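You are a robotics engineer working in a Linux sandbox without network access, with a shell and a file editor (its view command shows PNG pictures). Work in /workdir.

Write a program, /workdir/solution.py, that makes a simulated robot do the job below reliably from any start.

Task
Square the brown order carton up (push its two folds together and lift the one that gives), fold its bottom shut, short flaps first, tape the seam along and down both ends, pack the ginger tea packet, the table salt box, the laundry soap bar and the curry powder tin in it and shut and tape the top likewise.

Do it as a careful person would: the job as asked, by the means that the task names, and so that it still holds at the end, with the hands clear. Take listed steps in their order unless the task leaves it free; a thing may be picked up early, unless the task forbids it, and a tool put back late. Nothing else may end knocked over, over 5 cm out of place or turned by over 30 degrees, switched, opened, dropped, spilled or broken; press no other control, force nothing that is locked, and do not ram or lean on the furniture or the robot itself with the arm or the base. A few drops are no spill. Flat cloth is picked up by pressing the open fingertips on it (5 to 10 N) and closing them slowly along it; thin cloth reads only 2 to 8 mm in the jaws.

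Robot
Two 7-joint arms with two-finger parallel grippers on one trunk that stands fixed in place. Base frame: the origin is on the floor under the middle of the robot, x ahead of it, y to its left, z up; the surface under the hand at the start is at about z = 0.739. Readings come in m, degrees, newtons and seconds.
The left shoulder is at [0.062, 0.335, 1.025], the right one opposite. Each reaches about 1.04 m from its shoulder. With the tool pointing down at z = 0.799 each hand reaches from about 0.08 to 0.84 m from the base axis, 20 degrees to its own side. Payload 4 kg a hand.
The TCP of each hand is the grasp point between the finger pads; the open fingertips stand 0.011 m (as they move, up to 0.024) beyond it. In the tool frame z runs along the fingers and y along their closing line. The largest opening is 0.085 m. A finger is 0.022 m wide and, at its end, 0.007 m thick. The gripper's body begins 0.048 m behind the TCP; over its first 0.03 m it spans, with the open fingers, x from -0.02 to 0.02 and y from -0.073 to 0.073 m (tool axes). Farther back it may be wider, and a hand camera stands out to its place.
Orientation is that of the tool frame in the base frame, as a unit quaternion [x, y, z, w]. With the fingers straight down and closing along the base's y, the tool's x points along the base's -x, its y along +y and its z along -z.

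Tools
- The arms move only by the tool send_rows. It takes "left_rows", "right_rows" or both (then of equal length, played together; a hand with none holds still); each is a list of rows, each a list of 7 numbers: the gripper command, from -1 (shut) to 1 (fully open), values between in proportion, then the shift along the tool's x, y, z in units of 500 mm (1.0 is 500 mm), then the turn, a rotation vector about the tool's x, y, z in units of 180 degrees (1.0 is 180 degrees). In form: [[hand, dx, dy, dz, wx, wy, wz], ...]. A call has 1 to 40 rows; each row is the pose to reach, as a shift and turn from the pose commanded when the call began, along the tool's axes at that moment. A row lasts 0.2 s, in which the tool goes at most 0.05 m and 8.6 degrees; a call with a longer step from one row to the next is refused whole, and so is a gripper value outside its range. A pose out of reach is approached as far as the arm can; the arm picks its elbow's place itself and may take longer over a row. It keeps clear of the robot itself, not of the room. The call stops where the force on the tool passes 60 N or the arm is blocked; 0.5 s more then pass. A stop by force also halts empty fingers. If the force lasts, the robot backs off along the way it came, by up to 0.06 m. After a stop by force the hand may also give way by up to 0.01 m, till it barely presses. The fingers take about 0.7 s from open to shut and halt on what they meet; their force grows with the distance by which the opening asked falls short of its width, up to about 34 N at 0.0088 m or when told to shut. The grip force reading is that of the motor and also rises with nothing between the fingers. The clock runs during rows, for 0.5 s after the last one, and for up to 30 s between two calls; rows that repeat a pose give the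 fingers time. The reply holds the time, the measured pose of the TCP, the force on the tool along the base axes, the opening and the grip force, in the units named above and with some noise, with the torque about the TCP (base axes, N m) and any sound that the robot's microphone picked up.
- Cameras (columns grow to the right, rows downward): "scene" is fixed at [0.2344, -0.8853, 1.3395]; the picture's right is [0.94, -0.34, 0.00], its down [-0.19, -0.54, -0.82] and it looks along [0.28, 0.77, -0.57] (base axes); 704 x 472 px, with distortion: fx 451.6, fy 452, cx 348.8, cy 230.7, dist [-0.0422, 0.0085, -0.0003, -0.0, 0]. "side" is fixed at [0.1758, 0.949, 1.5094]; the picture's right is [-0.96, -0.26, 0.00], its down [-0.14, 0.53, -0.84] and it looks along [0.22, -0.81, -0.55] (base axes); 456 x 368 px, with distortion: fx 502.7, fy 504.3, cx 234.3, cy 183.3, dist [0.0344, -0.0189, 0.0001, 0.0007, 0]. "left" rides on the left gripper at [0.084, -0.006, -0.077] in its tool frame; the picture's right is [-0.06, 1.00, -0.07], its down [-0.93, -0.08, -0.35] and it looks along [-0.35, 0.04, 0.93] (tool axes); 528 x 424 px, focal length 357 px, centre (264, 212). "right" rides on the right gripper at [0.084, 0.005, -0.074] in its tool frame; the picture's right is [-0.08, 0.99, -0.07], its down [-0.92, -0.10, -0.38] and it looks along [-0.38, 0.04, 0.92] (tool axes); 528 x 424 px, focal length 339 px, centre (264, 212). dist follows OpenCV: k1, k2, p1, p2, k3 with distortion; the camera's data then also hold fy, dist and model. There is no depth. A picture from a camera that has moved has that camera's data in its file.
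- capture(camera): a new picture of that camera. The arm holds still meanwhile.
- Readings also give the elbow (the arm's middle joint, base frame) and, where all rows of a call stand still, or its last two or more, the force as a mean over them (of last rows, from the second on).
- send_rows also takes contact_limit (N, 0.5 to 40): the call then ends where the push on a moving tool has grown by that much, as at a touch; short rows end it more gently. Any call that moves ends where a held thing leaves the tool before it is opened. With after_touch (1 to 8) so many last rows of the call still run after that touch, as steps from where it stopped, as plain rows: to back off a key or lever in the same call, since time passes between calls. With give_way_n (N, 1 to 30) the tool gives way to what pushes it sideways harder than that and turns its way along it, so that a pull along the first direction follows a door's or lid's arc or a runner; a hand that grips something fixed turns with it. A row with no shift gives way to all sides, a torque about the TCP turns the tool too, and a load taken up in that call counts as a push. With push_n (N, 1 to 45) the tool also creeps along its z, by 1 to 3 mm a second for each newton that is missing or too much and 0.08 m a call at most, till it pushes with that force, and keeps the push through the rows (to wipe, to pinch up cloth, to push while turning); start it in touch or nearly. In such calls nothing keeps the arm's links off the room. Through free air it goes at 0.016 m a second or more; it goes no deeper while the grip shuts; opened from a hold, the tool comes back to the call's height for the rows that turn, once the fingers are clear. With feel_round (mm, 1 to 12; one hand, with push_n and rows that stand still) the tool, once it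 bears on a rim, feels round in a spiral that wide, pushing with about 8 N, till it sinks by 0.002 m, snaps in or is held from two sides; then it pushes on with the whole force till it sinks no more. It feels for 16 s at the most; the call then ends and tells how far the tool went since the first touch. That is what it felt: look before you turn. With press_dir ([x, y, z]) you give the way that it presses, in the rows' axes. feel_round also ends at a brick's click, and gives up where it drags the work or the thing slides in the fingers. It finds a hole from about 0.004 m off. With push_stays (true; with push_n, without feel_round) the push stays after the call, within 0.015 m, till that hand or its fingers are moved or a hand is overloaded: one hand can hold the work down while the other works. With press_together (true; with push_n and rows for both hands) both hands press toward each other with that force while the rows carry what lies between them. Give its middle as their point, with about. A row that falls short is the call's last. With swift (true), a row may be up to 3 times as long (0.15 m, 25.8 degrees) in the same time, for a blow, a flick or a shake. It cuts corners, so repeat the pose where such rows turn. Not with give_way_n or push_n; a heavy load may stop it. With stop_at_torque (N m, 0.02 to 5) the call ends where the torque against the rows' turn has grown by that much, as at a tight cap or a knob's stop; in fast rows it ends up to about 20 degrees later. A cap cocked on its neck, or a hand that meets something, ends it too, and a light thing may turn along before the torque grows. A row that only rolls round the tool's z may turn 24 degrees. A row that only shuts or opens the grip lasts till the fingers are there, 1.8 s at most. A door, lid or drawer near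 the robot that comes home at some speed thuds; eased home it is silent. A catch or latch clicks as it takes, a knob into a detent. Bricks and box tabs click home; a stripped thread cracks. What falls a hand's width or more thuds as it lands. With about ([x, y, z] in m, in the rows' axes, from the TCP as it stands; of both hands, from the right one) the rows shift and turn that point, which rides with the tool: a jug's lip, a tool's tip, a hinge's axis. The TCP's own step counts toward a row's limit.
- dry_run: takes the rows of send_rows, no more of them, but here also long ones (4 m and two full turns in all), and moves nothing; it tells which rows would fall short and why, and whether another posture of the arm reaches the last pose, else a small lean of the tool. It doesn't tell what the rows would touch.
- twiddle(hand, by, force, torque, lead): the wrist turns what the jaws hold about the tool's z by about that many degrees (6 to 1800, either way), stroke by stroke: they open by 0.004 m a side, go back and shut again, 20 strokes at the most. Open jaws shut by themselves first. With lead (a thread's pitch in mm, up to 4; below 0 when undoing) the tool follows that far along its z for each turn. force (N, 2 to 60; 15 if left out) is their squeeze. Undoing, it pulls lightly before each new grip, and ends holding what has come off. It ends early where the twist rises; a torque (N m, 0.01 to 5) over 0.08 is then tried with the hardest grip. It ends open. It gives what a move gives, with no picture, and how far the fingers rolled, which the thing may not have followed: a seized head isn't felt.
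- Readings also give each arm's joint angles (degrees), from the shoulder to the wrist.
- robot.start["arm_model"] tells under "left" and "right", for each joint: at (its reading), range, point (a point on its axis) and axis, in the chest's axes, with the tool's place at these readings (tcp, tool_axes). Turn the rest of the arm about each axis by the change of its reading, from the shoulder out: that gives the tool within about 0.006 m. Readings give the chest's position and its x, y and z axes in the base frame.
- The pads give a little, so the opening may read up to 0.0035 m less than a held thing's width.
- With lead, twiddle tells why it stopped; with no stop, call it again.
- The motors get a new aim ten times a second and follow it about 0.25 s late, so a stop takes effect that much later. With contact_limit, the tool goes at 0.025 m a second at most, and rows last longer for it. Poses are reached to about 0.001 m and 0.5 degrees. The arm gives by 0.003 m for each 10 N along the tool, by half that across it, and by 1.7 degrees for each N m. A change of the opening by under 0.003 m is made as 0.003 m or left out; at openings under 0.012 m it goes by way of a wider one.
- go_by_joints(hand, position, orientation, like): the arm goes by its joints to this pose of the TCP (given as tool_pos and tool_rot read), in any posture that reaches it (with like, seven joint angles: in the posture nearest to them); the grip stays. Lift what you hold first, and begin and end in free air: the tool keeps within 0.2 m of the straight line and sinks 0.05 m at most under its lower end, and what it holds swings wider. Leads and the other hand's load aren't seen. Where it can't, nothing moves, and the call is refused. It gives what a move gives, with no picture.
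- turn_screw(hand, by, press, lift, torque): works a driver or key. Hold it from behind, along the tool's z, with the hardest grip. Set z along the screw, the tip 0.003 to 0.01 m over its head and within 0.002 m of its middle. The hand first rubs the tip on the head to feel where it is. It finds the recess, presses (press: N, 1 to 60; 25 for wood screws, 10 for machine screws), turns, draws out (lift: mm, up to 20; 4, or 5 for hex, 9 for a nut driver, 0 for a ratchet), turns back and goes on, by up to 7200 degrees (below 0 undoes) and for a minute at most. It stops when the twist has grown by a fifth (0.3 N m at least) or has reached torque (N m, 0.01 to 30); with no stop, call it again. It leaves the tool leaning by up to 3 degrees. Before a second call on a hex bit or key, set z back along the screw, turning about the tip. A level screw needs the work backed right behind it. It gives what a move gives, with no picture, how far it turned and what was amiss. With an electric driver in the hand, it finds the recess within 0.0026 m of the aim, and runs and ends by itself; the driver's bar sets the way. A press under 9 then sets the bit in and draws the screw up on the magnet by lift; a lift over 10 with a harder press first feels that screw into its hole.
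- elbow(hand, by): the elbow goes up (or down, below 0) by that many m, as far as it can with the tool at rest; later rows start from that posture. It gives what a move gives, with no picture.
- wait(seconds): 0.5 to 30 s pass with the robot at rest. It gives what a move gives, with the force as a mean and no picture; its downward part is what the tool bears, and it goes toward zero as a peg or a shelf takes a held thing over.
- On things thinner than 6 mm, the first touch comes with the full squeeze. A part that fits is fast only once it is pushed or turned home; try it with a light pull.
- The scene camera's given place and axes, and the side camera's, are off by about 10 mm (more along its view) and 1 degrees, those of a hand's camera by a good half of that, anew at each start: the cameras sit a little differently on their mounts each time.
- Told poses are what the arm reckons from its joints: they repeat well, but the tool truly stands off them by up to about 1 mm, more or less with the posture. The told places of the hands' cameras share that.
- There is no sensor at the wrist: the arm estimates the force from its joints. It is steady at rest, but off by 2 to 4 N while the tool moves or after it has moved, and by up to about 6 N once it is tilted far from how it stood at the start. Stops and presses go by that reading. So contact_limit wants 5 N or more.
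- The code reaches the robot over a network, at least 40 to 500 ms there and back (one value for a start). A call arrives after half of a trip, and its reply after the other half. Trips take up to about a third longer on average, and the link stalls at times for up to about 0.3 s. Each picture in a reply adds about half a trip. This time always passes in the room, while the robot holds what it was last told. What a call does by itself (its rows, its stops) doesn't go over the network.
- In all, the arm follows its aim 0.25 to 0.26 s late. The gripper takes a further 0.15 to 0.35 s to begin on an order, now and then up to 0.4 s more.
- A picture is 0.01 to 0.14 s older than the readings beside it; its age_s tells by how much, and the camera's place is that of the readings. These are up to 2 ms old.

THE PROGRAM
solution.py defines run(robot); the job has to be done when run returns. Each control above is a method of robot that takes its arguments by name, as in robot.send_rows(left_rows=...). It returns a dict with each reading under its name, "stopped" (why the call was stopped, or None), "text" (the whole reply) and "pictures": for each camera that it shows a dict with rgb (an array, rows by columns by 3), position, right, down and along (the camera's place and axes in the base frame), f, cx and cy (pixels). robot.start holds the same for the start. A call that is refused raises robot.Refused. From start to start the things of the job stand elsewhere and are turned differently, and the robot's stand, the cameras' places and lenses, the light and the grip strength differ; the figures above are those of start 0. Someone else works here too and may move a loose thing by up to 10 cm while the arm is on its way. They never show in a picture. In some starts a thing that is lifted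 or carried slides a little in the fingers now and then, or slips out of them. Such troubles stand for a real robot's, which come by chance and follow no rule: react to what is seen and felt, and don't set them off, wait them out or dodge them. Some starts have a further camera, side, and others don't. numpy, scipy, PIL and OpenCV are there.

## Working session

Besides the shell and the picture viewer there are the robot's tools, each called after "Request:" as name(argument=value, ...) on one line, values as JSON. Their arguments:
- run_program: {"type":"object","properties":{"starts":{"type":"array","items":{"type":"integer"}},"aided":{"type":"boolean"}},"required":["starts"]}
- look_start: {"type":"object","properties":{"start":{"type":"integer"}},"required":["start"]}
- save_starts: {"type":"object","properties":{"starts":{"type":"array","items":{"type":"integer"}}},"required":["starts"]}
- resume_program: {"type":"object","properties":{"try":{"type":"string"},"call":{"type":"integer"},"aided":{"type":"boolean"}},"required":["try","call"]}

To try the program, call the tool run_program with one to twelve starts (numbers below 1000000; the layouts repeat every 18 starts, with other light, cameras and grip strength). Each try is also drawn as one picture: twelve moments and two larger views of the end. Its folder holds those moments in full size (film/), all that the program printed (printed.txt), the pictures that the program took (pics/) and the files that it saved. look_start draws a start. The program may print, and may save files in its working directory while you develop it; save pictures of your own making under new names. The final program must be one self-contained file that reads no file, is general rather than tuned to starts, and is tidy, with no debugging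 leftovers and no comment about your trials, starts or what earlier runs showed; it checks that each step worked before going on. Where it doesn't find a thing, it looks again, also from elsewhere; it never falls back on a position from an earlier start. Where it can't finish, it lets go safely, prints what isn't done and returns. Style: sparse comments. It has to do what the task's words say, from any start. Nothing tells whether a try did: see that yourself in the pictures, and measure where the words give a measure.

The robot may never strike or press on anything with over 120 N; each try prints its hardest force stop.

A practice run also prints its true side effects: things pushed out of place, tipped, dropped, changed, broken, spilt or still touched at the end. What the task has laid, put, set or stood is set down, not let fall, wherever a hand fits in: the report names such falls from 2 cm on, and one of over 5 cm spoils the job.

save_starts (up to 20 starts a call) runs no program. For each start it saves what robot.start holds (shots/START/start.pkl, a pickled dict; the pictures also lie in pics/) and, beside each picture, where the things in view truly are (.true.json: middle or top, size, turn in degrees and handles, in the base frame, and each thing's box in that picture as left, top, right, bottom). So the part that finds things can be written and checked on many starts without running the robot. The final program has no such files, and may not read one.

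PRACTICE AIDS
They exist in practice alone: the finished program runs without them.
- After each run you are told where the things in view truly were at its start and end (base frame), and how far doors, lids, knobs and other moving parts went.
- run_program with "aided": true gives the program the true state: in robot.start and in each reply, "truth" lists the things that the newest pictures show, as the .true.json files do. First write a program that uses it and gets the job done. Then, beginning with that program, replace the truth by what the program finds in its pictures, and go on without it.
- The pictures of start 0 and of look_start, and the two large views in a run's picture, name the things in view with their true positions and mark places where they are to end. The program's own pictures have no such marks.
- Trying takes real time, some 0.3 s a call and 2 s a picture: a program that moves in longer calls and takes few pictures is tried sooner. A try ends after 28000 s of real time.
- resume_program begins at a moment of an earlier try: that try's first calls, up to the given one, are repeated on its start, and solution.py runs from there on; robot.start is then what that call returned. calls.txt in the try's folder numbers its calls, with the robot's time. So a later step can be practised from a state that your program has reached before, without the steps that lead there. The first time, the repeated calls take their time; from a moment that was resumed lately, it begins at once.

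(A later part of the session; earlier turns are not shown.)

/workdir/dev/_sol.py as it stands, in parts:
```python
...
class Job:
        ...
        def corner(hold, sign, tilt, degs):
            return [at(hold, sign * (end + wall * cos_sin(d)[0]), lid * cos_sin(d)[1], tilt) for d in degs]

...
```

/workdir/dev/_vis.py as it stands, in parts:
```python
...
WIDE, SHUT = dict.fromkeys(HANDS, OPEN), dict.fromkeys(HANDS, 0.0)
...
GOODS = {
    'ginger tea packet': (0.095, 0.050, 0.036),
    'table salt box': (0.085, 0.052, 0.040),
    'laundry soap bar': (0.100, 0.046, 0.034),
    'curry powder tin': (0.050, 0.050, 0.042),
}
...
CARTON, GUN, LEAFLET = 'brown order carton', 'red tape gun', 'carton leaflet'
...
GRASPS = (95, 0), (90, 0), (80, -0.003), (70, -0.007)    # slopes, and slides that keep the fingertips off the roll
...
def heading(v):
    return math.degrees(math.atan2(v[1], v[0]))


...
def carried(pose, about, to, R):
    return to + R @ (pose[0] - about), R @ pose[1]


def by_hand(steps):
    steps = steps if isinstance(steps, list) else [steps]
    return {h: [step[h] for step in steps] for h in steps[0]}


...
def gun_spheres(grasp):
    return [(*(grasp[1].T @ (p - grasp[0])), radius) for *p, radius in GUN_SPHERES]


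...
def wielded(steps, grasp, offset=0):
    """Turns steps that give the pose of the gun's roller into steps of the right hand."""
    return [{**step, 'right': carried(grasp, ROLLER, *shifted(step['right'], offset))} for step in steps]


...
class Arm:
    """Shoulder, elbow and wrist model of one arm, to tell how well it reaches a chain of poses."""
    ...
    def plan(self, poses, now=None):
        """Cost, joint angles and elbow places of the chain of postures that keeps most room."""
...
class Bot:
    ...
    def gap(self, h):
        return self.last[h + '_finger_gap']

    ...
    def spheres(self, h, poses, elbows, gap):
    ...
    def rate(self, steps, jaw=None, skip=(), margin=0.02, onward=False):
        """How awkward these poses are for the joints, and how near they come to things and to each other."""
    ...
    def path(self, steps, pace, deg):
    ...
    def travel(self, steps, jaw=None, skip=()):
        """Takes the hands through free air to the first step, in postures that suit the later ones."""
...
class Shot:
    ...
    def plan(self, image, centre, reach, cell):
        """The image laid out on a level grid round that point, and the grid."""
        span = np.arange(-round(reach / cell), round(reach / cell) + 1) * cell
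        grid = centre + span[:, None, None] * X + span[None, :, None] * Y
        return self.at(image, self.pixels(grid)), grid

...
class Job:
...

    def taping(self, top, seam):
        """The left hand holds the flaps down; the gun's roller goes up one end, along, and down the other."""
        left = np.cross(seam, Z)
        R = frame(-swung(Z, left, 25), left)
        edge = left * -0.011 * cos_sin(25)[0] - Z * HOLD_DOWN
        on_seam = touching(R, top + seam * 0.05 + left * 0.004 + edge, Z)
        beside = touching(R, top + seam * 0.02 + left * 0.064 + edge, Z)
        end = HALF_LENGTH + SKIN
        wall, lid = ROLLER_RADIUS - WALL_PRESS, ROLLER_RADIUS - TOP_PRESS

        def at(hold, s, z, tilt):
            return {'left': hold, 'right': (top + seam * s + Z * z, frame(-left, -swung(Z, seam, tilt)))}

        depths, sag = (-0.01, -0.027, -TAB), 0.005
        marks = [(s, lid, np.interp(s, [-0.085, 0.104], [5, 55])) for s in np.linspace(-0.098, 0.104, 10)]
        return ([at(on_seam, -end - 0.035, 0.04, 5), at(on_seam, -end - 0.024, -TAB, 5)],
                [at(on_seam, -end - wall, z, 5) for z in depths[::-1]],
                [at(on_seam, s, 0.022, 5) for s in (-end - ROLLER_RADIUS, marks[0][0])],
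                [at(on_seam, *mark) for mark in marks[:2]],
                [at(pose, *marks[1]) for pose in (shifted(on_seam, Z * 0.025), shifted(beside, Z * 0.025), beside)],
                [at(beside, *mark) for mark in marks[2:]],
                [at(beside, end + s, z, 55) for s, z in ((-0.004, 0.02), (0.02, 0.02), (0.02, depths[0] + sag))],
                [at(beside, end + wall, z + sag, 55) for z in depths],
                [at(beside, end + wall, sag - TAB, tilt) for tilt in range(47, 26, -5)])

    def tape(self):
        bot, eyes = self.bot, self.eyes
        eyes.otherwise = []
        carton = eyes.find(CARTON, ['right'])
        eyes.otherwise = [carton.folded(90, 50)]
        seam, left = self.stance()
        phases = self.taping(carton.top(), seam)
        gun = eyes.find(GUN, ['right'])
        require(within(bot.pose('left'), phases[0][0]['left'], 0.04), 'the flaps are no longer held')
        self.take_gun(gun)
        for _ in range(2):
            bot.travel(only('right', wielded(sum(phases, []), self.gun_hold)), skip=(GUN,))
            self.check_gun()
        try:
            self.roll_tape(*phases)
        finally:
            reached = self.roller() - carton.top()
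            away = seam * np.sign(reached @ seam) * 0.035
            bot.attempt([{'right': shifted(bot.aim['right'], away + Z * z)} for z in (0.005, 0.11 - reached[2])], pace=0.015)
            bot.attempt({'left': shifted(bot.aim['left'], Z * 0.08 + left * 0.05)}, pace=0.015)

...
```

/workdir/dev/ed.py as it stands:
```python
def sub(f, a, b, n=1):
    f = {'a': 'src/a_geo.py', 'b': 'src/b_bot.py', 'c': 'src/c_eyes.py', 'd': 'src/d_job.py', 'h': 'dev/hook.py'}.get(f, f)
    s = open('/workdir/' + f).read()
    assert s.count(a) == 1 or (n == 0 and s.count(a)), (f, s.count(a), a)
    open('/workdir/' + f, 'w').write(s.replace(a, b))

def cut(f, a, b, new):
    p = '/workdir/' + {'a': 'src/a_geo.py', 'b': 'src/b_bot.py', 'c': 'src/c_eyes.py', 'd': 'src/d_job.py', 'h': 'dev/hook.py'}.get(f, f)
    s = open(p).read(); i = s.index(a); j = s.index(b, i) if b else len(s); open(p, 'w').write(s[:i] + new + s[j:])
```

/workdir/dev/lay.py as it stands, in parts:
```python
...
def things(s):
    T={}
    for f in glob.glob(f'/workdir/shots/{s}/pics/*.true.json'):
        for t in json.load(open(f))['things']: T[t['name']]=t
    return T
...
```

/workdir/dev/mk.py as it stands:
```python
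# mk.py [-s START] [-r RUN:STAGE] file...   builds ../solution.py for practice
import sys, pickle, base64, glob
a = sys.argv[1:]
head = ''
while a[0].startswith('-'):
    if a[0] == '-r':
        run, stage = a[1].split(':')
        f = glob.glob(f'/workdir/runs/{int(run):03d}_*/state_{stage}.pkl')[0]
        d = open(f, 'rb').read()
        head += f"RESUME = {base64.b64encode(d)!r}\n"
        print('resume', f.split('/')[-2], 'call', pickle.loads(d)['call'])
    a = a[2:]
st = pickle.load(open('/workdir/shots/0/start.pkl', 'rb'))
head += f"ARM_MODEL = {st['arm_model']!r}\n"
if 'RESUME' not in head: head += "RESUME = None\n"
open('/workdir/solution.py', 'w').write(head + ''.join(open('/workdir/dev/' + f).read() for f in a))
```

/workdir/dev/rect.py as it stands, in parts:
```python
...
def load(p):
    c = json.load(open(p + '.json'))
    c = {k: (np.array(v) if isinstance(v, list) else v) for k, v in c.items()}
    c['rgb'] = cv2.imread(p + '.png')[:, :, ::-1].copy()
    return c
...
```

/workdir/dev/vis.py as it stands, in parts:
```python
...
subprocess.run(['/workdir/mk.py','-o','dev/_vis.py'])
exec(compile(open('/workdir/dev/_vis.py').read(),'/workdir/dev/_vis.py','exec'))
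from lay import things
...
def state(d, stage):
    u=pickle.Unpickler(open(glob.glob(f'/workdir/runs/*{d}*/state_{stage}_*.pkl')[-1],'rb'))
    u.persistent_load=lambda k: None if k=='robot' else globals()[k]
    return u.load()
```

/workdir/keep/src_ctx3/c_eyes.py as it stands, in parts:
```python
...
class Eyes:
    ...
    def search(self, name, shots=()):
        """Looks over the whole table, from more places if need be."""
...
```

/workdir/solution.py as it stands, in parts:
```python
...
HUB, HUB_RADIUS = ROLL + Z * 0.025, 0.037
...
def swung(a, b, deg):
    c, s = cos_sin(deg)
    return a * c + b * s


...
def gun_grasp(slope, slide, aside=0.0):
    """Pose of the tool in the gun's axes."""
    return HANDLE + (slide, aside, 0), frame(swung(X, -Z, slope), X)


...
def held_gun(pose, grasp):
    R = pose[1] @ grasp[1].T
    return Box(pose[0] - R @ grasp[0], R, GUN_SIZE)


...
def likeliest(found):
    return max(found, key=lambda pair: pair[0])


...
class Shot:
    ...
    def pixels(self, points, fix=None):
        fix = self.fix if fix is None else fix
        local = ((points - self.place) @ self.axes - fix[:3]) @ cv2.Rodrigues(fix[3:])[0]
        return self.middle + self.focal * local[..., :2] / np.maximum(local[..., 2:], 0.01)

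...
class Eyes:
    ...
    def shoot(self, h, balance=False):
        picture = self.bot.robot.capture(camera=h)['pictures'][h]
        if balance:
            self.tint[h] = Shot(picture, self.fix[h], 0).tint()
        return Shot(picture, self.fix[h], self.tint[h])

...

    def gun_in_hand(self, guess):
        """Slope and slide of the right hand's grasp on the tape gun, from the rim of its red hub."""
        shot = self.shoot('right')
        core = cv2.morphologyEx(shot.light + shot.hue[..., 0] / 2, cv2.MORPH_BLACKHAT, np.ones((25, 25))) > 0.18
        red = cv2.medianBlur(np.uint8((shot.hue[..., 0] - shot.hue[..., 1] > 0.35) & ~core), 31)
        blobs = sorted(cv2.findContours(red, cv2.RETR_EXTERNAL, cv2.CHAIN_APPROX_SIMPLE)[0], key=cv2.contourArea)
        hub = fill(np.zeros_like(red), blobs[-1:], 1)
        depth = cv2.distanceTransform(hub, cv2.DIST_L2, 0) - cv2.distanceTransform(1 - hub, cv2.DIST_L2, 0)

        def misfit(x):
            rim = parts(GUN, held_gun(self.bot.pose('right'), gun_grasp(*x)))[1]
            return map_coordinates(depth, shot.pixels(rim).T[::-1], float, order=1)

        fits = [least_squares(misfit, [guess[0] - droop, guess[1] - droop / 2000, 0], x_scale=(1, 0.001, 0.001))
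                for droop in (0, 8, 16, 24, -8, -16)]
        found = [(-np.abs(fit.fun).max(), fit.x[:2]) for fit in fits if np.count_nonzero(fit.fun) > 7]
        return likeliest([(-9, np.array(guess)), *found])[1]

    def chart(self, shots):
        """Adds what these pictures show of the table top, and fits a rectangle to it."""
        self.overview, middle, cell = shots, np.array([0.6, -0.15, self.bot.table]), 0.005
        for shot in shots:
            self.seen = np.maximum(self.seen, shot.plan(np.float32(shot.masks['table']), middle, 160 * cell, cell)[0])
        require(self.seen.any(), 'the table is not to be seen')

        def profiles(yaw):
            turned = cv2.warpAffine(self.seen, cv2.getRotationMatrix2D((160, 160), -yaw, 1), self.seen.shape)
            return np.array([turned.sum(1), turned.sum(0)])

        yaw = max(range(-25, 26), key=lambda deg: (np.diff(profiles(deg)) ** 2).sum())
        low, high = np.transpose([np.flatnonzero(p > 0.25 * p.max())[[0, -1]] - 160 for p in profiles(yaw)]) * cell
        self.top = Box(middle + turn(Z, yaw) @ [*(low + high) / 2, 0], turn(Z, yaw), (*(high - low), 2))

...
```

```bash
cd /workdir && cat > /tmp/e1.py <<'EOF'
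exec(open('/workdir/dev/ed.py').read())
cut('c', '''    def gun_in_hand(self, guess):''', '''    def chart(self, shots):''', '''    def gun_in_hand(self, guess):
        """Slope and slide of the right hand's grasp on the tape gun, from the dark ring round its hub."""
        shot, pose = self.shoot('right'), self.bot.pose('right')
        dark = np.minimum(cv2.morphologyEx(shot.light + shot.hue[..., 0] / 2, cv2.MORPH_BLACKHAT, np.ones((25, 25))), 0.5)
        thin = 4 * (cv2.GaussianBlur(dark, (0, 0), 2.5) - cv2.GaussianBlur(dark, (0, 0), 10))
        ring, best = HUB + [swung(X, Y, deg) * HUB_RADIUS for deg in range(0, 360, 4)], np.r_[guess, 0]
        for steps, counts in (((1, 0.001, 0.001), (30, 22, 3)), ((0.2, 0.0002, 0.0002), (12, 12, 5))):
            slopes, slides, asides = (b + np.arange(-n, n + 1) * step for b, step, n in zip(best, steps, counts))
            shifts, found = np.array(list(itertools.product(slides, asides, [0]))), []
            for slope in slopes:
                gun = held_gun(pose, gun_grasp(slope, 0))
                at = shot.pixels(gun.centre + (ring - shifts[:, None]) @ gun.R.T)
                scores = shot.at(thin, at).sum(1) / np.maximum(25, shot.at(np.ones_like(thin), at).sum(1))
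                found.append((scores.max(), np.array([slope, *shifts[scores.argmax(), :2]])))
            score, best = likeliest(found)
        return best[:2] if score > 0.45 else np.array(guess)

''')
EOF
python3 /tmp/e1.py; ./mk.py && python3 -c "import ast;ast.parse(open('solution.py').read())"
```

```text
(no output)
```

Request:
run_program(starts=[3007,3013], aided=true)

```text
start 3007: the program ran to its end; ended at 1399 s after 602 calls; force stops 0; side effects: none; picture: runs/076_start3007/film.png
truly, at the start (base frame, m): brown order carton middle [0.392, -0.12, 0.741], turned -107.0 degrees; ginger tea packet middle [0.412, 0.117, 0.757], turned 32.0 degrees; brown order carton inside top [0.35, -0.107, 0.818], turned -107.0 degrees; table salt box middle [0.573, 0.209, 0.759], turned 16.0 degrees; laundry soap bar middle [0.558, 0.103, 0.756], turned -152.0 degrees; curry powder tin middle [0.43, 0.287, 0.76], turned 84.0 degrees; brown order carton back top flap middle [0.434, -0.289, 0.75], turned to 0.0 degrees (shut 90.0, open 0.0); brown order carton front top flap middle [0.477, -0.145, 0.741], turned to 0.0 degrees (shut 90.0, open 0.0); brown order carton left top flap middle [0.482, -0.115, 0.747], turned to 0.0 degrees (shut 90.0, open 0.0); brown order carton right top flap middle [0.421, -0.316, 0.743], turned to -0.0 degrees (shut 90.0, open 0.0); brown order carton back wall middle [0.349, -0.263, 0.75], turned to 178.0 degrees (shut 90.0, open 0.0); carton leaflet middle [0.731, -0.244, 0.872], turned -85.0 degrees; brown order carton left wall middle [0.401, -0.091, 0.747], turned to 2.0 degrees (shut 90.0, open 0.0); brown order carton right wall middle [0.34, -0.292, 0.743], turned to 2.0 degrees (shut 90.0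, open 0.0); brown order carton back bottom flap middle [0.264, -0.237, 0.75], turned to 0.0 degrees (shut 90.0, open 0.0); brown order carton front bottom flap middle [0.307, -0.094, 0.741], turned to 0.0 degrees (shut 90.0, open 0.0)
truly, at the end (base frame, m): brown order carton middle [0.408, -0.053, 0.866], turned -150.0 degrees; ginger tea packet middle [0.31, 0.21, 0.757], turned 45.0 degrees; brown order carton inside top [0.446, -0.12, 0.91], turned -150.0 degrees; table salt box middle [0.573, 0.209, 0.759], turned 16.0 degrees; laundry soap bar middle [0.561, 0.34, 0.756], turned 180.0 degrees; curry powder tin middle [0.43, 0.287, 0.76], turned 84.0 degrees; brown order carton front bottom flap middle [0.427, -0.086, 0.916], turned to 90.3 degrees (shut 90.0, open 0.0); brown order carton left bottom flap middle [0.505, -0.086, 0.912], turned to 90.0 degrees (shut 90.0, open 0.0); brown order carton back bottom flap middle [0.464, -0.154, 0.916], turned to 90.0 degrees (shut 90.0, open 0.0); brown order carton right bottom flap middle [0.386, -0.155, 0.912], turned to 90.0 degrees (shut 90.0, open 0.0); brown order carton back wall middle [0.483, -0.188, 0.866], turned to 90.8 degrees (shut 90.0, open 0.0); brown order carton left wall middle [0.538, -0.067, 0.866], turned to 89.2 degrees (shut 90.0, open 0.0); brown order carton right wall middle [0.353, -0.173, 0.866], turned to 89.2 degrees (shut 90.0, open 0.0); brown order carton front top flap middle [0.409, -0.054, 0.777], turned to 1.6 degrees (shut 90.0, open 0.0); brown order carton left top flap middle [0.538, -0.067, 0.781], turned to -0.0 degrees (shut 90.0, open 0.0); brown order carton back top flap middle [0.483, -0.187, 0.777], turned to 0.2 degrees (shut 90.0, open 0.0)
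truly, parts that move: brown order carton back top flap turns from 90 (shut) to 0 (open) degrees: 0 at the start, -0.8 to 5.9 on the way, 0.2 at the end; brown order carton front top flap turns from 90 (shut) to 0 (open) degrees: 0 at the start, -6 to 1.7 on the way, 1.6 at the end; brown order carton left top flap turns from 90 (shut) to 0 (open) degrees: 0 at the start, 0 to 0 on the way, -0 at the end; brown order carton right top flap turns from 90 (shut) to 0 (open) degrees: -0 at the start, -0 to -0 on the way, -0 at the end; brown order carton back wall turns from 90 (shut) to 0 (open) degrees: 178 at the start, 45 to 178 on the way, 90.8 at the end; brown order carton left wall turns from 90 (shut) to 0 (open) degrees: 2 at the start, 2 to 135 on the way, 89.2 at the end; brown order carton right wall turns from 90 (shut) to 0 (open) degrees: 2 at the start, 2 to 135 on the way, 89.2 at the end; brown order carton back bottom flap turns from 90 (shut) to 0 (open) degrees: 0 at the start, 0 to 90.3 on the way, 90 at the end
reached 6 shut and tape the bottom setbacks 5

start 3013: the program ran to its end; ended at 1293 s after 499 calls; force stops 0; side effects: none; picture: runs/076_start3013/film.png
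truly, at the start (base frame, m): brown order carton middle [0.705, -0.191, 0.746], turned -84.0 degrees; ginger tea packet middle [0.674, 0.065, 0.762], turned -55.0 degrees; brown order carton inside top [0.66, -0.195, 0.823], turned -84.0 degrees; table salt box middle [0.537, -0.019, 0.764], turned 150.0 degrees; laundry soap bar middle [0.547, 0.211, 0.761], turned 70.0 degrees; curry powder tin middle [0.438, -0.111, 0.765], turned 37.0 degrees; brown order carton back bottom flap middle [0.631, -0.349, 0.755], turned to 0.0 degrees (shut 90.0, open 0.0); brown order carton front bottom flap middle [0.616, -0.2, 0.746], turned to 0.0 degrees (shut 90.0, open 0.0); brown order carton right bottom flap middle [0.638, -0.378, 0.749], turned to -0.0 degrees (shut 90.0, open 0.0); brown order carton left bottom flap middle [0.617, -0.169, 0.753], turned to 0.0 degrees (shut 90.0, open 0.0); brown order carton back wall middle [0.719, -0.34, 0.755], turned to 178.0 degrees (shut 90.0, open 0.0); brown order carton right wall middle [0.722, -0.37, 0.749], turned to 2.0 degrees (shut 90.0, open 0.0); brown order carton left wall middle [0.702, -0.161, 0.753], turned to 2.0 degrees (shut 90.0, open 0.0)
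truly, at the end (base frame, m): brown order carton middle [0.475, -0.068, 0.797], turned 19.0 degrees; ginger tea packet middle [0.466, -0.154, 0.809], turned -71.0 degrees; brown order carton inside top [0.501, -0.141, 0.752], turned 19.0 degrees; table salt box middle [0.466, -0.153, 0.771], turned 109.0 degrees; laundry soap bar middle [0.538, -0.129, 0.768], turned 109.0 degrees; curry powder tin middle [0.539, -0.128, 0.806], turned -34.0 degrees; brown order carton front top flap middle [0.488, -0.104, 0.847], turned to 90.3 degrees (shut 90.0, open 0.0); brown order carton back top flap middle [0.515, -0.177, 0.847], turned to 90.3 degrees (shut 90.0, open 0.0); brown order carton left top flap middle [0.437, -0.163, 0.844], turned to 90.0 degrees (shut 90.0, open 0.0); brown order carton right top flap middle [0.566, -0.118, 0.844], turned to 90.0 degrees (shut 90.0, open 0.0); brown order carton back wall middle [0.528, -0.213, 0.797], turned to 90.7 degrees (shut 90.0, open 0.0); brown order carton left wall middle [0.401, -0.176, 0.797], turned to 89.3 degrees (shut 90.0, open 0.0); brown order carton right wall middle [0.602, -0.106, 0.797], turned to 89.3 degrees (shut 90.0, open 0.0); brown order carton left bottom flap middle [0.437, -0.163, 0.75], turned to 89.7 degrees (shut 90.0, open 0.0); brown order carton front bottom flap middle [0.488, -0.104, 0.746], turned to 90.0 degrees (shut 90.0, open 0.0); brown order carton back bottom flap middle [0.515, -0.177, 0.746], turned to 90.0 degrees (shut 90.0, open 0.0)
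truly, parts that move: brown order carton back bottom flap turns from 90 (shut) to 0 (open) degrees: 0 at the start, 0 to 90.3 on the way, 90 at the end; brown order carton front bottom flap turns from 90 (shut) to 0 (open) degrees: 0 at the start, -1.2 to 90.6 on the way, 90 at the end; brown order carton right bottom flap turns from 90 (shut) to 0 (open) degrees: -0 at the start, -0.3 to 94.4 on the way, 89.7 at the end; brown order carton left bottom flap turns from 90 (shut) to 0 (open) degrees: 0 at the start, -0.5 to 94.6 on the way, 89.7 at the end; brown order carton back wall turns from 90 (shut) to 0 (open) degrees: 178 at the start, 47.7 to 178 on the way, 90.7 at the end; brown order carton right wall turns from 90 (shut) to 0 (open) degrees: 2 at the start, 2 to 132.3 on the way, 89.3 at the end; brown order carton left wall turns from 90 (shut) to 0 (open) degrees: 2 at the start, 2 to 132.3 on the way, 89.3 at the end; brown order carton left top flap turns from 90 (shut) to 0 (open) degrees: 0 at the start, -1.5 to 96.7 on the way, 90 at the end
reached 14 end setbacks 0
```

```bash
cd /workdir; grep -nE "Setback|GUN droop|FAILED|station|=====" runs/076_start3007/log.txt | cut -c1-150
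```

```text
1:===== 0 find the things call 0 cpu 1
43:   station [ 0.44  -0.14   0.759] 205 80 flat [ 0.37  -0.192  0.745] in the way 2
49:===== 1 move the goods aside call 57 cpu 13
87:===== 2 draw the carton in call 93 cpu 16
102:===== 3 square the carton up call 107 cpu 17
133:===== 4 turn it bottom up call 135 cpu 20
161:===== 5 line it up call 162 cpu 22
175:===== 6 shut and tape the bottom call 175 cpu 24
208:   GUN droop 6.0 slide -5 bias [-0.6 -1.4] true: nose -0.3 centre [ 1. -1.  1.]
211:   GUN droop 9.6 slide -7 bias [-0.6 -1.4] true: nose -0.6 centre [-0. -1. -0.]
213:   GUN droop 9.8 slide -7 bias [-0.6 -1.4] true: nose -0.2 centre [ 0. -1. -0.]
280:Setback: the tape does not stick
321:   GUN droop 6.0 slide -5 bias [-0.6 -0.6] true: nose -0.1 centre [ 1. -1.  1.]
324:   GUN droop 17.0 slide -11 bias [-0.6 -0.6] true: nose -0.5 centre [-1. -1.  0.]
326:   GUN droop 17.4 slide -11 bias [-0.6 -0.6] true: nose -0.5 centre [-1. -1. -0.]
391:Setback: the tape does not stick
432:   GUN droop 9.8 slide -7 bias [-0.4 -0.8] true: nose -0.3 centre [ 1. -1.  1.]
435:   GUN droop 11.0 slide -8 bias [-0.4 -0.8] true: nose +0.9 centre [ 0. -1.  0.]
437:   GUN droop 10.6 slide -8 bias [-0.4 -0.8] true: nose -0.4 centre [-0. -1. -0.]
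506:   GUN droop 10.6 slide -8 bias [-0.4 -0.8] true: nose +5.5 centre [  3. -11.   6.]
511:Setback: the tape does not stick
557:   GUN droop 2.6 slide -4 bias [-0.6 -0.6] true: nose -0.2 centre [ 0. -0.  0.]
560:   GUN droop 4.8 slide -6 bias [-0.6 -0.6] true: nose -0.5 centre [-0. -0. -0.]
562:   GUN droop 5.4 slide -6 bias [-0.6 -0.6] true: nose +0.2 centre [-0. -1. -0.]
629:Setback: the tape does not stick
675:   GUN droop 9.2 slide -6 bias [-1.  -0.8] true: nose -0.2 centre [ 1. -1.  1.]
679:   GUN droop 9.2 slide -7 bias [-1.  -0.8] true: nose -1.1 centre [-0. -0. -0.]
682:   GUN droop 9.4 slide -8 bias [-1.  -0.8] true: nose -0.7 centre [-0. -1. -0.]
751:Setback: the tape does not stick
765:FAILED Traceback (most recent call last):
```

```bash
cd /workdir && sed -n 204,292p runs/076_start3007/log.txt | sed -e 's/roll_tape:bot.move(only(.right., wielded(ste/rt/' | cut -c1-140; echo ...; sed -n 376,391p runs/076_start3007/log.txt | cut -c1-140
```

```text
   confirm 201 red tape g f70/1
202 484s seize:bot.move(take, pace=0.015, contact   |r F[ 0  2 -1] gap50 g0  
203 485s seize:bot.grip(**{h: squeeze})   |r F[-1  1  0] gap22 g20  
205 489s lift:self.bot.move([raised(take, z) for   |r F[ 0  1 -4] gap22 g19  
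   GUN droop 6.0 slide -5 bias [-0.6 -1.4] true: nose -0.3 centre [ 1. -1.  1.]
   !! way tape 939 rS227q6=110@14/42
207 496s tape:travel   |r F[-4  1 -1] gap22 g20 q[ -4  53  -5  48 -65 109 -68]  
   GUN droop 9.6 slide -7 bias [-0.6 -1.4] true: nose -0.6 centre [-0. -1. -0.]
209 498s tape:travel   |r F[-3  0 -2] gap22 g20 q[ -3  51  -4  47 -63 108 -69]  
   GUN droop 9.8 slide -7 bias [-0.6 -1.4] true: nose -0.2 centre [ 0. -1. -0.]
211 501s roll_tape:begin(near, up, seam, 0.007)   |r F[-4  0  0] gap22 g20  
212 503s roll_tape:begin(near, up, seam, 0.007)   |r F[-1  1 -1] gap22 g20  
   @ -7 3 - 0 0
213 504s roll_tape:begin(near, up, seam, 0.007)   |r F[ 0  2 -1] gap22 g20 d[1 0 0]  
   @ -4 5 - 0 0
214 505s roll_tape:begin(near, up, seam, 0.007)   |r F[ 1  2 -1] gap22 g19 d[2 0 0]  rip
   @ -2 5 R 0 0
215 507s roll_tape:begin(near, up, seam, 0.007)   |r F[ 0  2 -3] gap22 g20 d[ 2  1 -1]  rip
   @ -1 6 R 0 0
216 509s roll_tape:begin(near, up, seam, 0.007)   |r F[ 0  2 -2] gap22 g20 d[ 2  0 -1]  rip
   @ 0 5 R -1 0
217 511s roll_tape:begin(over, start, -Z, 0.001)   |r F[-3  0 -1] gap22 g20  
218 513s roll_tape:begin(over, start, -Z, 0.001)   |r F[-2  0  8] gap22 g20 d[-1  0  5]  rip
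   @ -1 5 R 1 0
219 515s roll_tape:begin(over, start, -Z, 0.001)   |r F[-1  0 12] gap22 g20 d[0 1 6]  rip
   @ 1 6 R 2 -1
220 518s roll_tape:bot.move(only('left', swap), pace=   |l F[-3  1 22] gap0 g10 d[ 1 -3 14]  
221 521s roll_tape:lay(along, -Z)   |r F[-2  2 13] gap22 g20 d[0 1 6]  rip
   @ 1 6 R 1 -1
222 524s roll_tape:lay(along, -Z)   |r F[-1  1 11] gap22 g20 d[0 1 5]  rip
   @ 2 6 R -1 -2
223 527s roll_tape:lay(along, -Z)   |r F[-2  1  9] gap23 g20 d[0 1 4]  rip, rip
   @ 2 5 RR -1 -2
224 530s roll_tape:lay(along, -Z)   |r F[-2  0  7] gap23 g19 d[1 1 3]  rip
   @ 3 5 R -1 -1
225 532s roll_tape:lay(along, -Z)   |r F[-2  0  7] gap23 g20 d[0 0 2]  rip
   @ 5 5 R -1 -1
226 535s roll_tape:lay(along, -Z)   |r F[-2  0  7] gap23 g20 d[1 0 2]  rip
   @ 7 5 R 0 0
227 538s roll_tape:lay(along, -Z)   |r F[-2  0  5] gap24 g20  rip
   @ 9 4 R 0 0
228 541s roll_tape:lay(along, -Z)   |r F[-3  0  5] gap24 g20  rip, rip
   @ 12 4 RR -1 0
229 543s roll_tape:begin(corner, down, -seam, 0.003)   |r F[-4  0 -1] gap22 g20  
230 545s roll_tape:begin(corner, down, -seam, 0.003)   |r F[-7 -2 -1] gap22 g20  
   @ -3 2 - 0 0
231 546s roll_tape:begin(corner, down, -seam, 0.003)   |r F[-8 -2 -1] gap23 g20  
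   @ 0 3 - 1 0
232 548s roll_tape:begin(corner, down, -seam, 0.003)   |r F[-8 -2 -2] gap23 g20  
   @ 3 3 - 1 -1
233 549s roll_tape:begin(corner, down, -seam, 0.003)   |r F[-7 -2 -2] gap24 g20  
   @ 6 3 - 0 -1
234 550s roll_tape:begin(corner, down, -seam, 0.003)   |r F[-8 -2 -1] gap24 g20  rip
   @ 9 3 R 0 -1
235 552s roll_tape:begin(corner, down, -seam, 0.003)   |r F[-8 -2 -1] gap25 g19  
   @ 12 3 - 0 -1
236 553s roll_tape:begin(corner, down, -seam, 0.003)   |r F[-7 -1 -1] gap26 g19  rip
   @ 15 3 R 0 -1
237 555s roll_tape:begin(corner, down, -seam, 0.003)   |r F[-7 -1 -1] gap26 g20  
   @ 18 3 - 0 -1
238 556s roll_tape:begin(corner, down, -seam, 0.003)   |r F[-9 -3 -1] gap26 g20 d[-2  0  0]  snap
   @ 21 4 - 0 -1
239 558s roll_tape:begin(corner, down, -seam, 0.003)   |r F[-11  -3   1] gap27 g20 d[-2 -1  0]  
   @ 24 4 - 0 -1
240 559s roll_tape:begin(corner, down, -seam, 0.003)   |r F[-11  -3   2] gap27 g20 d[-2 -1  0]  
   @ 26 5 - 0 -1
241 560s roll_tape:begin(corner, down, -seam, 0.003)   |r F[-11  -3   1] gap28 g20 d[-3 -1  0]  
   @ 28 5 - 0 -1
242 561s roll_tape:begin(corner, down, -seam, 0.003)   |r F[-10  -3   1] gap28 g20 d[-2  0  1]  
   @ 29 4 - 0 -1
243 562s roll_tape:begin(corner, down, -seam, 0.003)   |r F[-10  -3   1] gap28 g20 d[-3  0  0]  
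   @ 31 5 - 0 -2
244 564s roll_tape:begin(corner, down, -seam, 0.003)   |r F[-15  -5   3] gap28 g19 d[-4 -1  0]  
   @ 33 6 - 0 -1
245 567s tape:bot.attempt([{'right': shifted(bot   |r F[-3  0 -2] gap23 g19  
246 569s tape:bot.attempt({'left': shifted(bot.a   |l F[1 0 2] gap0 g15  
Setback: the tape does not stick
247 574s put:travel   |r F[ 0  0 -5] gap22 g20 q[-61  32   1 112 -31  42 120]  
248 578s put:bot.attempt(raised(place, -0.001),   |r F[-1  0  2] gap22 g20  
249 580s let_go:bot.grip(**{h: opening})   |r F[-2  0  0] gap50 g0  
250 582s let_go:bot.move(raised(place, height), pa   |r F[-2  1 -2] gap50 g0  
251 588s withdraw:travel   |l F[2 2 2] gap85 g0 q[28 21 18 48 -5 95  0]  
252 592s withdraw:travel   |r F[-1 -1 -1] gap85 g0 q[-10  21   7  46   0  98   0]  
253 594s achieve:travel   |l F[2 0 2] gap85 g0 q[ 18  19   8  61 -25  92  46]  
254 596s achieve:travel   |l F[2 1 3] gap85 g0 q[  8  14  -2  88 -47  76  94]  
255 602s achieve:travel   |r F[-2  2  0] gap85 g0 q[-37  17 -16  80 -31 101 153]  
   find 257 s88 s83 f93 f96 brown orde err [-0.1  0.2 -1.3] dy-0.3 corner 89.1 folds [90. 90.  0.  0.] | fbf:90 lbf:90 bbf:90 rbf:90 rw:90 [
258 607s return_gun:travel   |r F[0 0 0] gap85 g0 q[-55  16  10  92 -21  78 118]  
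   find 259 s66 s33 f99 f14 red tape g err [-0.5  1.1 -0.5] dy-0.1 moved [5. 4.] 0
...
   @ 18 3 - 0 0
319 752s roll_tape:begin(corner, down, -seam, 0.003)   |r F[-9 -3 -1] gap26 g20 d[-2 -1 -2]  snap
   @ 21 4 - 0 0
320 753s roll_tape:begin(corner, down, -seam, 0.003)   |r F[-11  -4   0] gap27 g20 d[-2 -1 -1]  
   @ 24 4 - 1 0
321 754s roll_tape:begin(corner, down, -seam, 0.003)   |r F[-11  -4   1] gap27 g20 d[-2 -1 -1]  
   @ 26 5 - 1 0
322 756s roll_tape:begin(corner, down, -seam, 0.003)   |r F[-11  -3   0] gap28 g20 d[-2 -1 -1]  
   @ 28 4 - 0 0
323 757s roll_tape:begin(corner, down, -seam, 0.003)   |r F[-11  -4   0] gap28 g20 d[-3 -1 -1]  
   @ 31 5 - 1 0
324 758s roll_tape:begin(corner, down, -seam, 0.003)   |r F[-11  -4   0] gap28 g20 d[-3 -1 -1]  
   @ 32 5 - 0 -1
325 762s tape:bot.attempt([{'right': shifted(bot   |r F[-4  0 -3] gap23 g20  
326 764s tape:bot.attempt({'left': shifted(bot.a   |l F[2 1 3] gap0 g16  
Setback: the tape does not stick
```

```bash
cd /workdir
python3 - <<'EOF'
import glob,re,numpy as np
out={}
for d in sorted(glob.glob('runs/0[5-7]*')):
    try: L=open(d+'/log.txt').read()
    except: continue
    g=[int(x) for x in re.findall(r'tape:travel.*gap2\d g(\d+)',L)]
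    st=re.search(r'station \[\s*(\S+)\s+(\S+).*?\] (\d+) (\d+)',L)
    ew=re.findall(r'begin\(corner.*gap(\d+) g\d+(.*)',L); sw=re.findall(r'begin\(near.*gap(\d+) g\d+(.*)',L)
    if g and ew and st: out[d.split('_')[1]]=(int(np.median(g)),d[5:],st.groups(),'end n',len(ew),sum('rip' in e[1] for e in ew),max(int(e[0]) for e in ew),'start',len(sw),sum('rip' in e[1] for e in sw),max(int(e[0]) for e in sw))
for v in sorted(out.values()): print(*v)
EOF
grep -n "@ " mk.py | cut -c1-250
```

```text
20 076_start3007 ('0.44', '-0.14', '205', '80') end n 84 11 29 start 30 15 22
22 067_start246 ('0.5', '-0.07', '200', '90') end n 12 6 24 start 22 6 23
22 075_start3012 ('0.5', '-0.14', '195', '90') end n 13 6 24 start 14 6 22
23 059_start204 ('0.5', '-0.14', '195', '90') end n 20 9 24 start 15 9 23
26 061_start206 ('0.5', '-0.14', '195', '90') end n 12 6 23 start 9 6 22
26 064_start216 ('0.49', '-0.14', '195', '95') end n 12 6 24 start 11 6 22
27 061_start209 ('0.5', '-0.14', '195', '90') end n 8 6 23 start 9 6 22
27 067_start221 ('0.44', '-0.12', '210', '70') end n 8 6 23 start 11 6 22
29 058_start199 ('0.45', '-0.16', '200', '90') end n 8 6 22 start 10 6 22
29 059_start202 ('0.5', '-0.14', '195', '90') end n 11 6 23 start 24 6 22
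29 067_start247 ('0.47', '-0.01', '205', '95') end n 8 6 22 start 9 6 22
30 059_start200 ('0.47', '-0.04', '205', '95') end n 8 6 22 start 10 6 22
30 061_start207 ('0.5', '-0.14', '200', '80') end n 8 6 22 start 10 6 22
32 064_start219 ('0.5', '-0.14', '195', '90') end n 11 6 22 start 9 6 22
34 063_start213 ('0.5', '-0.14', '195', '80') end n 8 6 22 start 11 6 22
34 063_start215 ('0.47', '-0.02', '205', '95') end n 8 6 22 start 9 6 22
35 063_start212 ('0.5', '-0.14', '195', '90') end n 5 3 22 start 5 3 22
36 075_start3006 ('0.49', '-0.14', '195', '95') end n 9 6 22 start 10 6 22
36 075_start3011 ('0.44', '-0.11', '210', '70') end n 8 6 22 start 12 6 22
38 063_start214 ('0.5', '-0.14', '195', '90') end n 8 6 22 start 30 7 22
40 067_start248 ('0.5', '-0.14', '195', '90') end n 8 6 22 start 9 6 22
41 063_start210 ('0.49', '-0.07', '200', '95') end n 9 6 22 start 9 6 22
41 063_start211 ('0.49', '0.', '200', '95') end n 10 6 22 start 9 6 22
42 064_start223 ('0.51', '-0.14', '195', '80') end n 9 6 22 start 10 6 22
42 064_start228 ('0.5', '-0.07', '200', '90') end n 8 6 22 start 9 6 22
43 061_start208 ('0.5', '-0.14', '195', '90') end n 12 9 22 start 20 11 22
44 076_start3013 ('0.5', '-0.14', '200', '80') end n 9 6 22 start 9 6 22
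45 075_start3010 ('0.5', '-0.14', '195', '90') end n 9 6 22 start 9 6 22
20:    s = s.replace("(offset - off) @ way", "(offset - off) @ way; print('   @', round(offset @ way * 1000), round((ROLLER_GIVE - lack) * 1000), 'R' * bot.heard.count('rip') or '-', round(off @ left * 1000), round(offset @ left * 1000))")
```

```bash
cd /workdir && ls runs/076_start3007/film | head -20; head -c 600 runs/068_start3007/calls.txt
```

```text
00_0s.png
01_49s.png
02_90s.png
03_153s.png
04_223s.png
05_355s.png
06_496s.png
07_731s.png
08_857s.png
09_1059s.png
10_1248s.png
11_1399s.png
1 6.1 s send_rows
2 12.2 s send_rows
3 12.4 s capture
4 12.8 s capture
5 17.4 s send_rows
6 19.4 s send_rows
7 23.9 s send_rows
8 24.9 s send_rows
9 26.4 s send_rows
10 29.7 s send_rows
11 29.8 s capture
12 32.8 s send_rows
13 32.9 s capture
14 37.7 s send_rows
15 38.6 s send_rows
16 38.7 s capture
17 41.5 s send_rows
18 41.7 s capture
19 45.7 s send_rows
20 51.0 s send_rows
21 51.2 s capture
22 54.0 s send_rows
23 54.1 s capture
24 59.8 s send_rows
25 60.0 s capture
26 62.5 s send_rows
27 62.7 s capture
28 68.3 s send_rows
29 68.5 s capture
30 68.8 s capture
31 72.5 s send_rows
32 72.7 s capt
```

View /workdir/runs/076_start3007/film/07_731s.png

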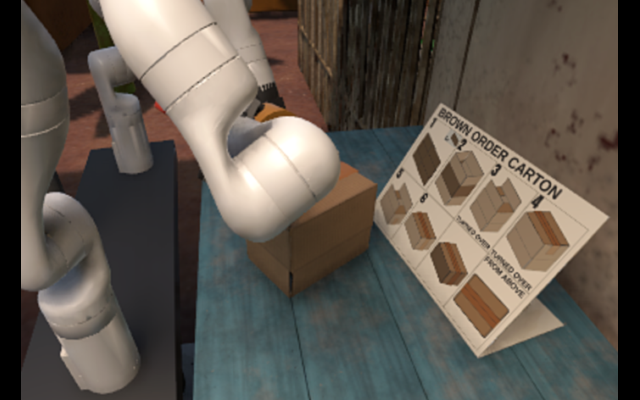

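```bash
cd /workdir && cat > /tmp/t1.py <<'EOF'
exec(open('/workdir/dev/vis.py').read())
src=open('/workdir/dev/_vis.py').read()
i=src.index('    def taping'); j=src.index('    def tape(')
import textwrap
def variant(t):
    s=textwrap.dedent(src[i:j]).replace('z, 55) for s, z',f'z, {t}) for s, z').replace('z + sag, 55)',f'z + sag, {t})').replace('range(47, 26, -5)',f'range({t-3}, 26, -5)')
    g={}; exec(s,globals(),g); return g['taping']
seen=set()
for d in sorted(glob.glob('/workdir/runs/0[67]*'))[::-1]:
    d=os.path.basename(d); n=int(d.split('start')[1])%18
    if n in seen: continue
    try: job=state(d,6)[2]
    except Exception: continue
    seen.add(n); bot=job.bot
    style=(job.slope,dict(GRASPS)[job.slope]) if hasattr(job,'slope') else job.gun_style
    grasp=gun_grasp(*style); bot.load['right']=gun_spheres(grasp); out=[]
    for t in (55,70,78):
        c=0;cl=9;room=99
        for hgt in (0.105,0.18):
            steps=wielded(sum(variant(t)(job,np.r_[job.station[:2],bot.table+hgt],job.seam),[]),grasp)
            c+=bot.rate(steps,SHUT,(CARTON,GUN,*GOODS))
            poses=by_hand(steps)['right']; _,q,el=bot.arm['right'].plan(poses); pts,r=bot.spheres('right',poses,el,0.022)
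            m=pts.shape[1]-10
            cl=min(cl,(np.linalg.norm(pts[:,:m,:2]-bot.arm['right'].shoulder[:2],axis=2)-r[:m]-0.05).min())
            rm=(Arm.LIMITS-np.abs(q))[-14:].min(0)
            if rm.min()<room: room,jj=rm.min(),rm.argmin()+1
        out.append(f'{c:6.0f} cl{cl*1000:4.0f} q{jj}:{room:3.0f}')
    print(f'{n:2d}',job.station[:2],round(heading(job.seam))%360,style[0],' |'.join(out))
EOF
python3 /tmp/t1.py
```

```text
 7 [ 0.5  -0.14] 200 80  10472 cl  72 q4: 16 | 10495 cl  32 q4: 12 | 10492 cl  18 q4: 12
 1 [ 0.44 -0.14] 205 80  10421 cl  16 q4: 14 | 10497 cl -24 q4: 12 | 10499 cl -38 q4: 11
 6 [ 0.5  -0.14] 195 90  10352 cl  82 q4: 15 | 10450 cl  47 q4: 12 | 10478 cl  35 q4: 11
 5 [ 0.44 -0.11] 210 70  10518 cl  30 q4: 11 | 10620 cl -11 q4:  9 | 10607 cl -26 q4:  9
 4 [ 0.5  -0.14] 195 90  10355 cl  82 q4: 15 | 10448 cl  47 q4: 12 | 10472 cl  35 q4: 11
 0 [ 0.49 -0.14] 195 95  10349 cl  74 q4: 16 | 10401 cl  41 q4: 13 | 10422 cl  30 q4: 12
14 [ 0.5  -0.14] 195 90  10358 cl  82 q4: 15 | 10451 cl  47 q4: 12 | 10474 cl  35 q4: 11
13 [ 0.47 -0.01] 205 95  10366 cl 134 q4: 17 | 10422 cl 102 q4: 13 | 10456 cl  91 q4: 12
12 [ 0.5  -0.07] 200 90  10363 cl 118 q4: 16 | 10443 cl  84 q4: 12 | 10472 cl  72 q4: 11
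 3 [ 0.5  -0.14] 195 90  10357 cl  82 q4: 15 | 10450 cl  47 q4: 12 | 10473 cl  35 q4: 11
17 [ 0.47 -0.02] 205 95  10370 cl 125 q4: 17 | 10406 cl  93 q4: 13 | 10435 cl  82 q4: 13
16 [ 0.5  -0.14] 195 90  10356 cl  82 q4: 15 | 10446 cl  47 q4: 12 | 10467 cl  35 q4: 11
15 [ 0.5  -0.14] 195 80  10587 cl  82 q4:  9 | 10786 cl  47 q4:  5 | 11209 cl  35 q4:  5
11 [ 0.5  -0.14] 195 90  10352 cl  82 q4: 15 | 10451 cl  47 q4: 12 | 10482 cl  35 q4: 11
10 [ 0.5  -0.14] 195 90  10357 cl  82 q4: 15 | 10448 cl  47 q4: 12 | 10470 cl  35 q4: 11
 9 [ 0.5  -0.14] 200 80  10456 cl  72 q4: 16 | 10479 cl  32 q4: 12 | 10475 cl  18 q4: 12
 8 [ 0.5  -0.14] 195 90  10352 cl  82 q4: 15 | 10450 cl  47 q4: 12 | 10480 cl  35 q4: 11
```

```bash
cd /workdir && cat > /tmp/t2.py <<'EOF'
exec(open('/tmp/t1.py').read().split('seen=set()')[0])
for d in ('076_start3007','075_start3011','063_start213','076_start3013'):
    job=state(d,1)[2]; bot=job.bot; gun=job.things[GUN]; print(d,job.station[:2])
    for deg in range(185,231,5):
        seam=swung(X,Y,deg); out=[]
        for style in GRASPS:
            grasp=gun_grasp(*style)
            c=sum(bot.rate(wielded(sum(variant(72)(job,np.r_[job.station[:2],bot.table+h],seam),[]),grasp),SHUT,(CARTON,*GOODS)) for h in (0.105,0.18))
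            out.append(f"{c:6.0f}+{bot.rate({'right': carried(grasp, 0, gun.centre, gun.R)}, SHUT, (GUN, CARTON)):<6.0f}")
        print(' ',deg,f"{np.linalg.norm((job.station+seam*0.39-bot.arm['right'].shoulder)[:2])*1000:4.0f}",*out)
EOF
python3 /tmp/t2.py
```

```text
076_start3007 [ 0.44 -0.14]
  185  156  12390+1       15834+2       23041+4       29865+1     
  190  122   5558+1        8577+2       14883+4       20918+1     
  195   89    500+1        1700+2        7381+4       12962+1     
  200   58    395+1         312+2         711+4        5481+1     
  205   37  16823+1         496+2         247+4         479+1     
  210   43 125471+1       25469+2         266+4         252+1     
  215   69 442696+1      140859+2         741+4         404+1     
  220  101 1058875+1      415558+2       11827+4        1449+1     
  225  135 1679992+1      853017+2       58109+4        7492+1     
  230  169 2297483+1      1283436+2      128709+4       12866+1     
075_start3011 [ 0.44 -0.11]
  185  186  15942+1       20104+1       29356+12      40472+10    
  190  153   8933+1       12495+1       20089+12      27753+10    
  195  119  18712+1        5840+1       12065+12      18743+10    
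  200   88 305344+1       96272+1        4868+12      10682+10    
  205   61 1129391+1      446140+1       14408+12       3079+10    
  210   49 1762456+1      920925+1       61058+12        367+10    
  215   61 2378867+1      1322854+1      129680+12        307+10    
  220   87 2751721+1      1666251+1      185908+12        642+10    
  225  118 2986212+1      1822674+1      216481+12       6080+10    
  230  151 3273738+1      1829480+1      228580+12      11389+10    
063_start213 [ 0.5  -0.14]
  185  164   3445+1        7054+1       15609+29      25032+29    
  190  134  17709+1        1092+1        7538+29      15589+29    
  195  109 103738+1       18361+1         546+29       7132+29    
  200   93 315930+1       91923+1         371+29        503+29    
  205   90 689709+1      252831+1        2578+29       2926+29    
  210  102 1186662+1      492988+1       21524+29       9035+29    
  215  125 1622483+1      764045+1       52434+29      17225+29    
  220  154 2016006+1      1012214+1       86565+29      24887+29    
  225  185 2314643+1      1198735+1      112228+29      31962+29    
  230  218 2472742+1      1291520+1      124116+29      38383+29    
076_start3013 [ 0.5  -0.14]
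  185  164   3344+3606     7208+198     15792+1       25164+1     
  190  135    358+3606      749+198      7682+1       15682+1     
  195  109    115+3606      207+198       550+1        7202+1     
  200   93    237+3606      228+198       243+1         507+1     
  205   90    576+3606      821+198      2058+1        3418+1     
  210  102   7642+3606     8154+198      9060+1        9868+1     
  215  125  16263+3606    16826+198     17629+1       18056+1     
  220  154  24365+3606    24986+198     25678+1       25730+1     
  225  185  31833+3606    32517+198     33123+1       32809+1     
  230  218  38609+3606    39361+198     39898+1       39242+1     
```

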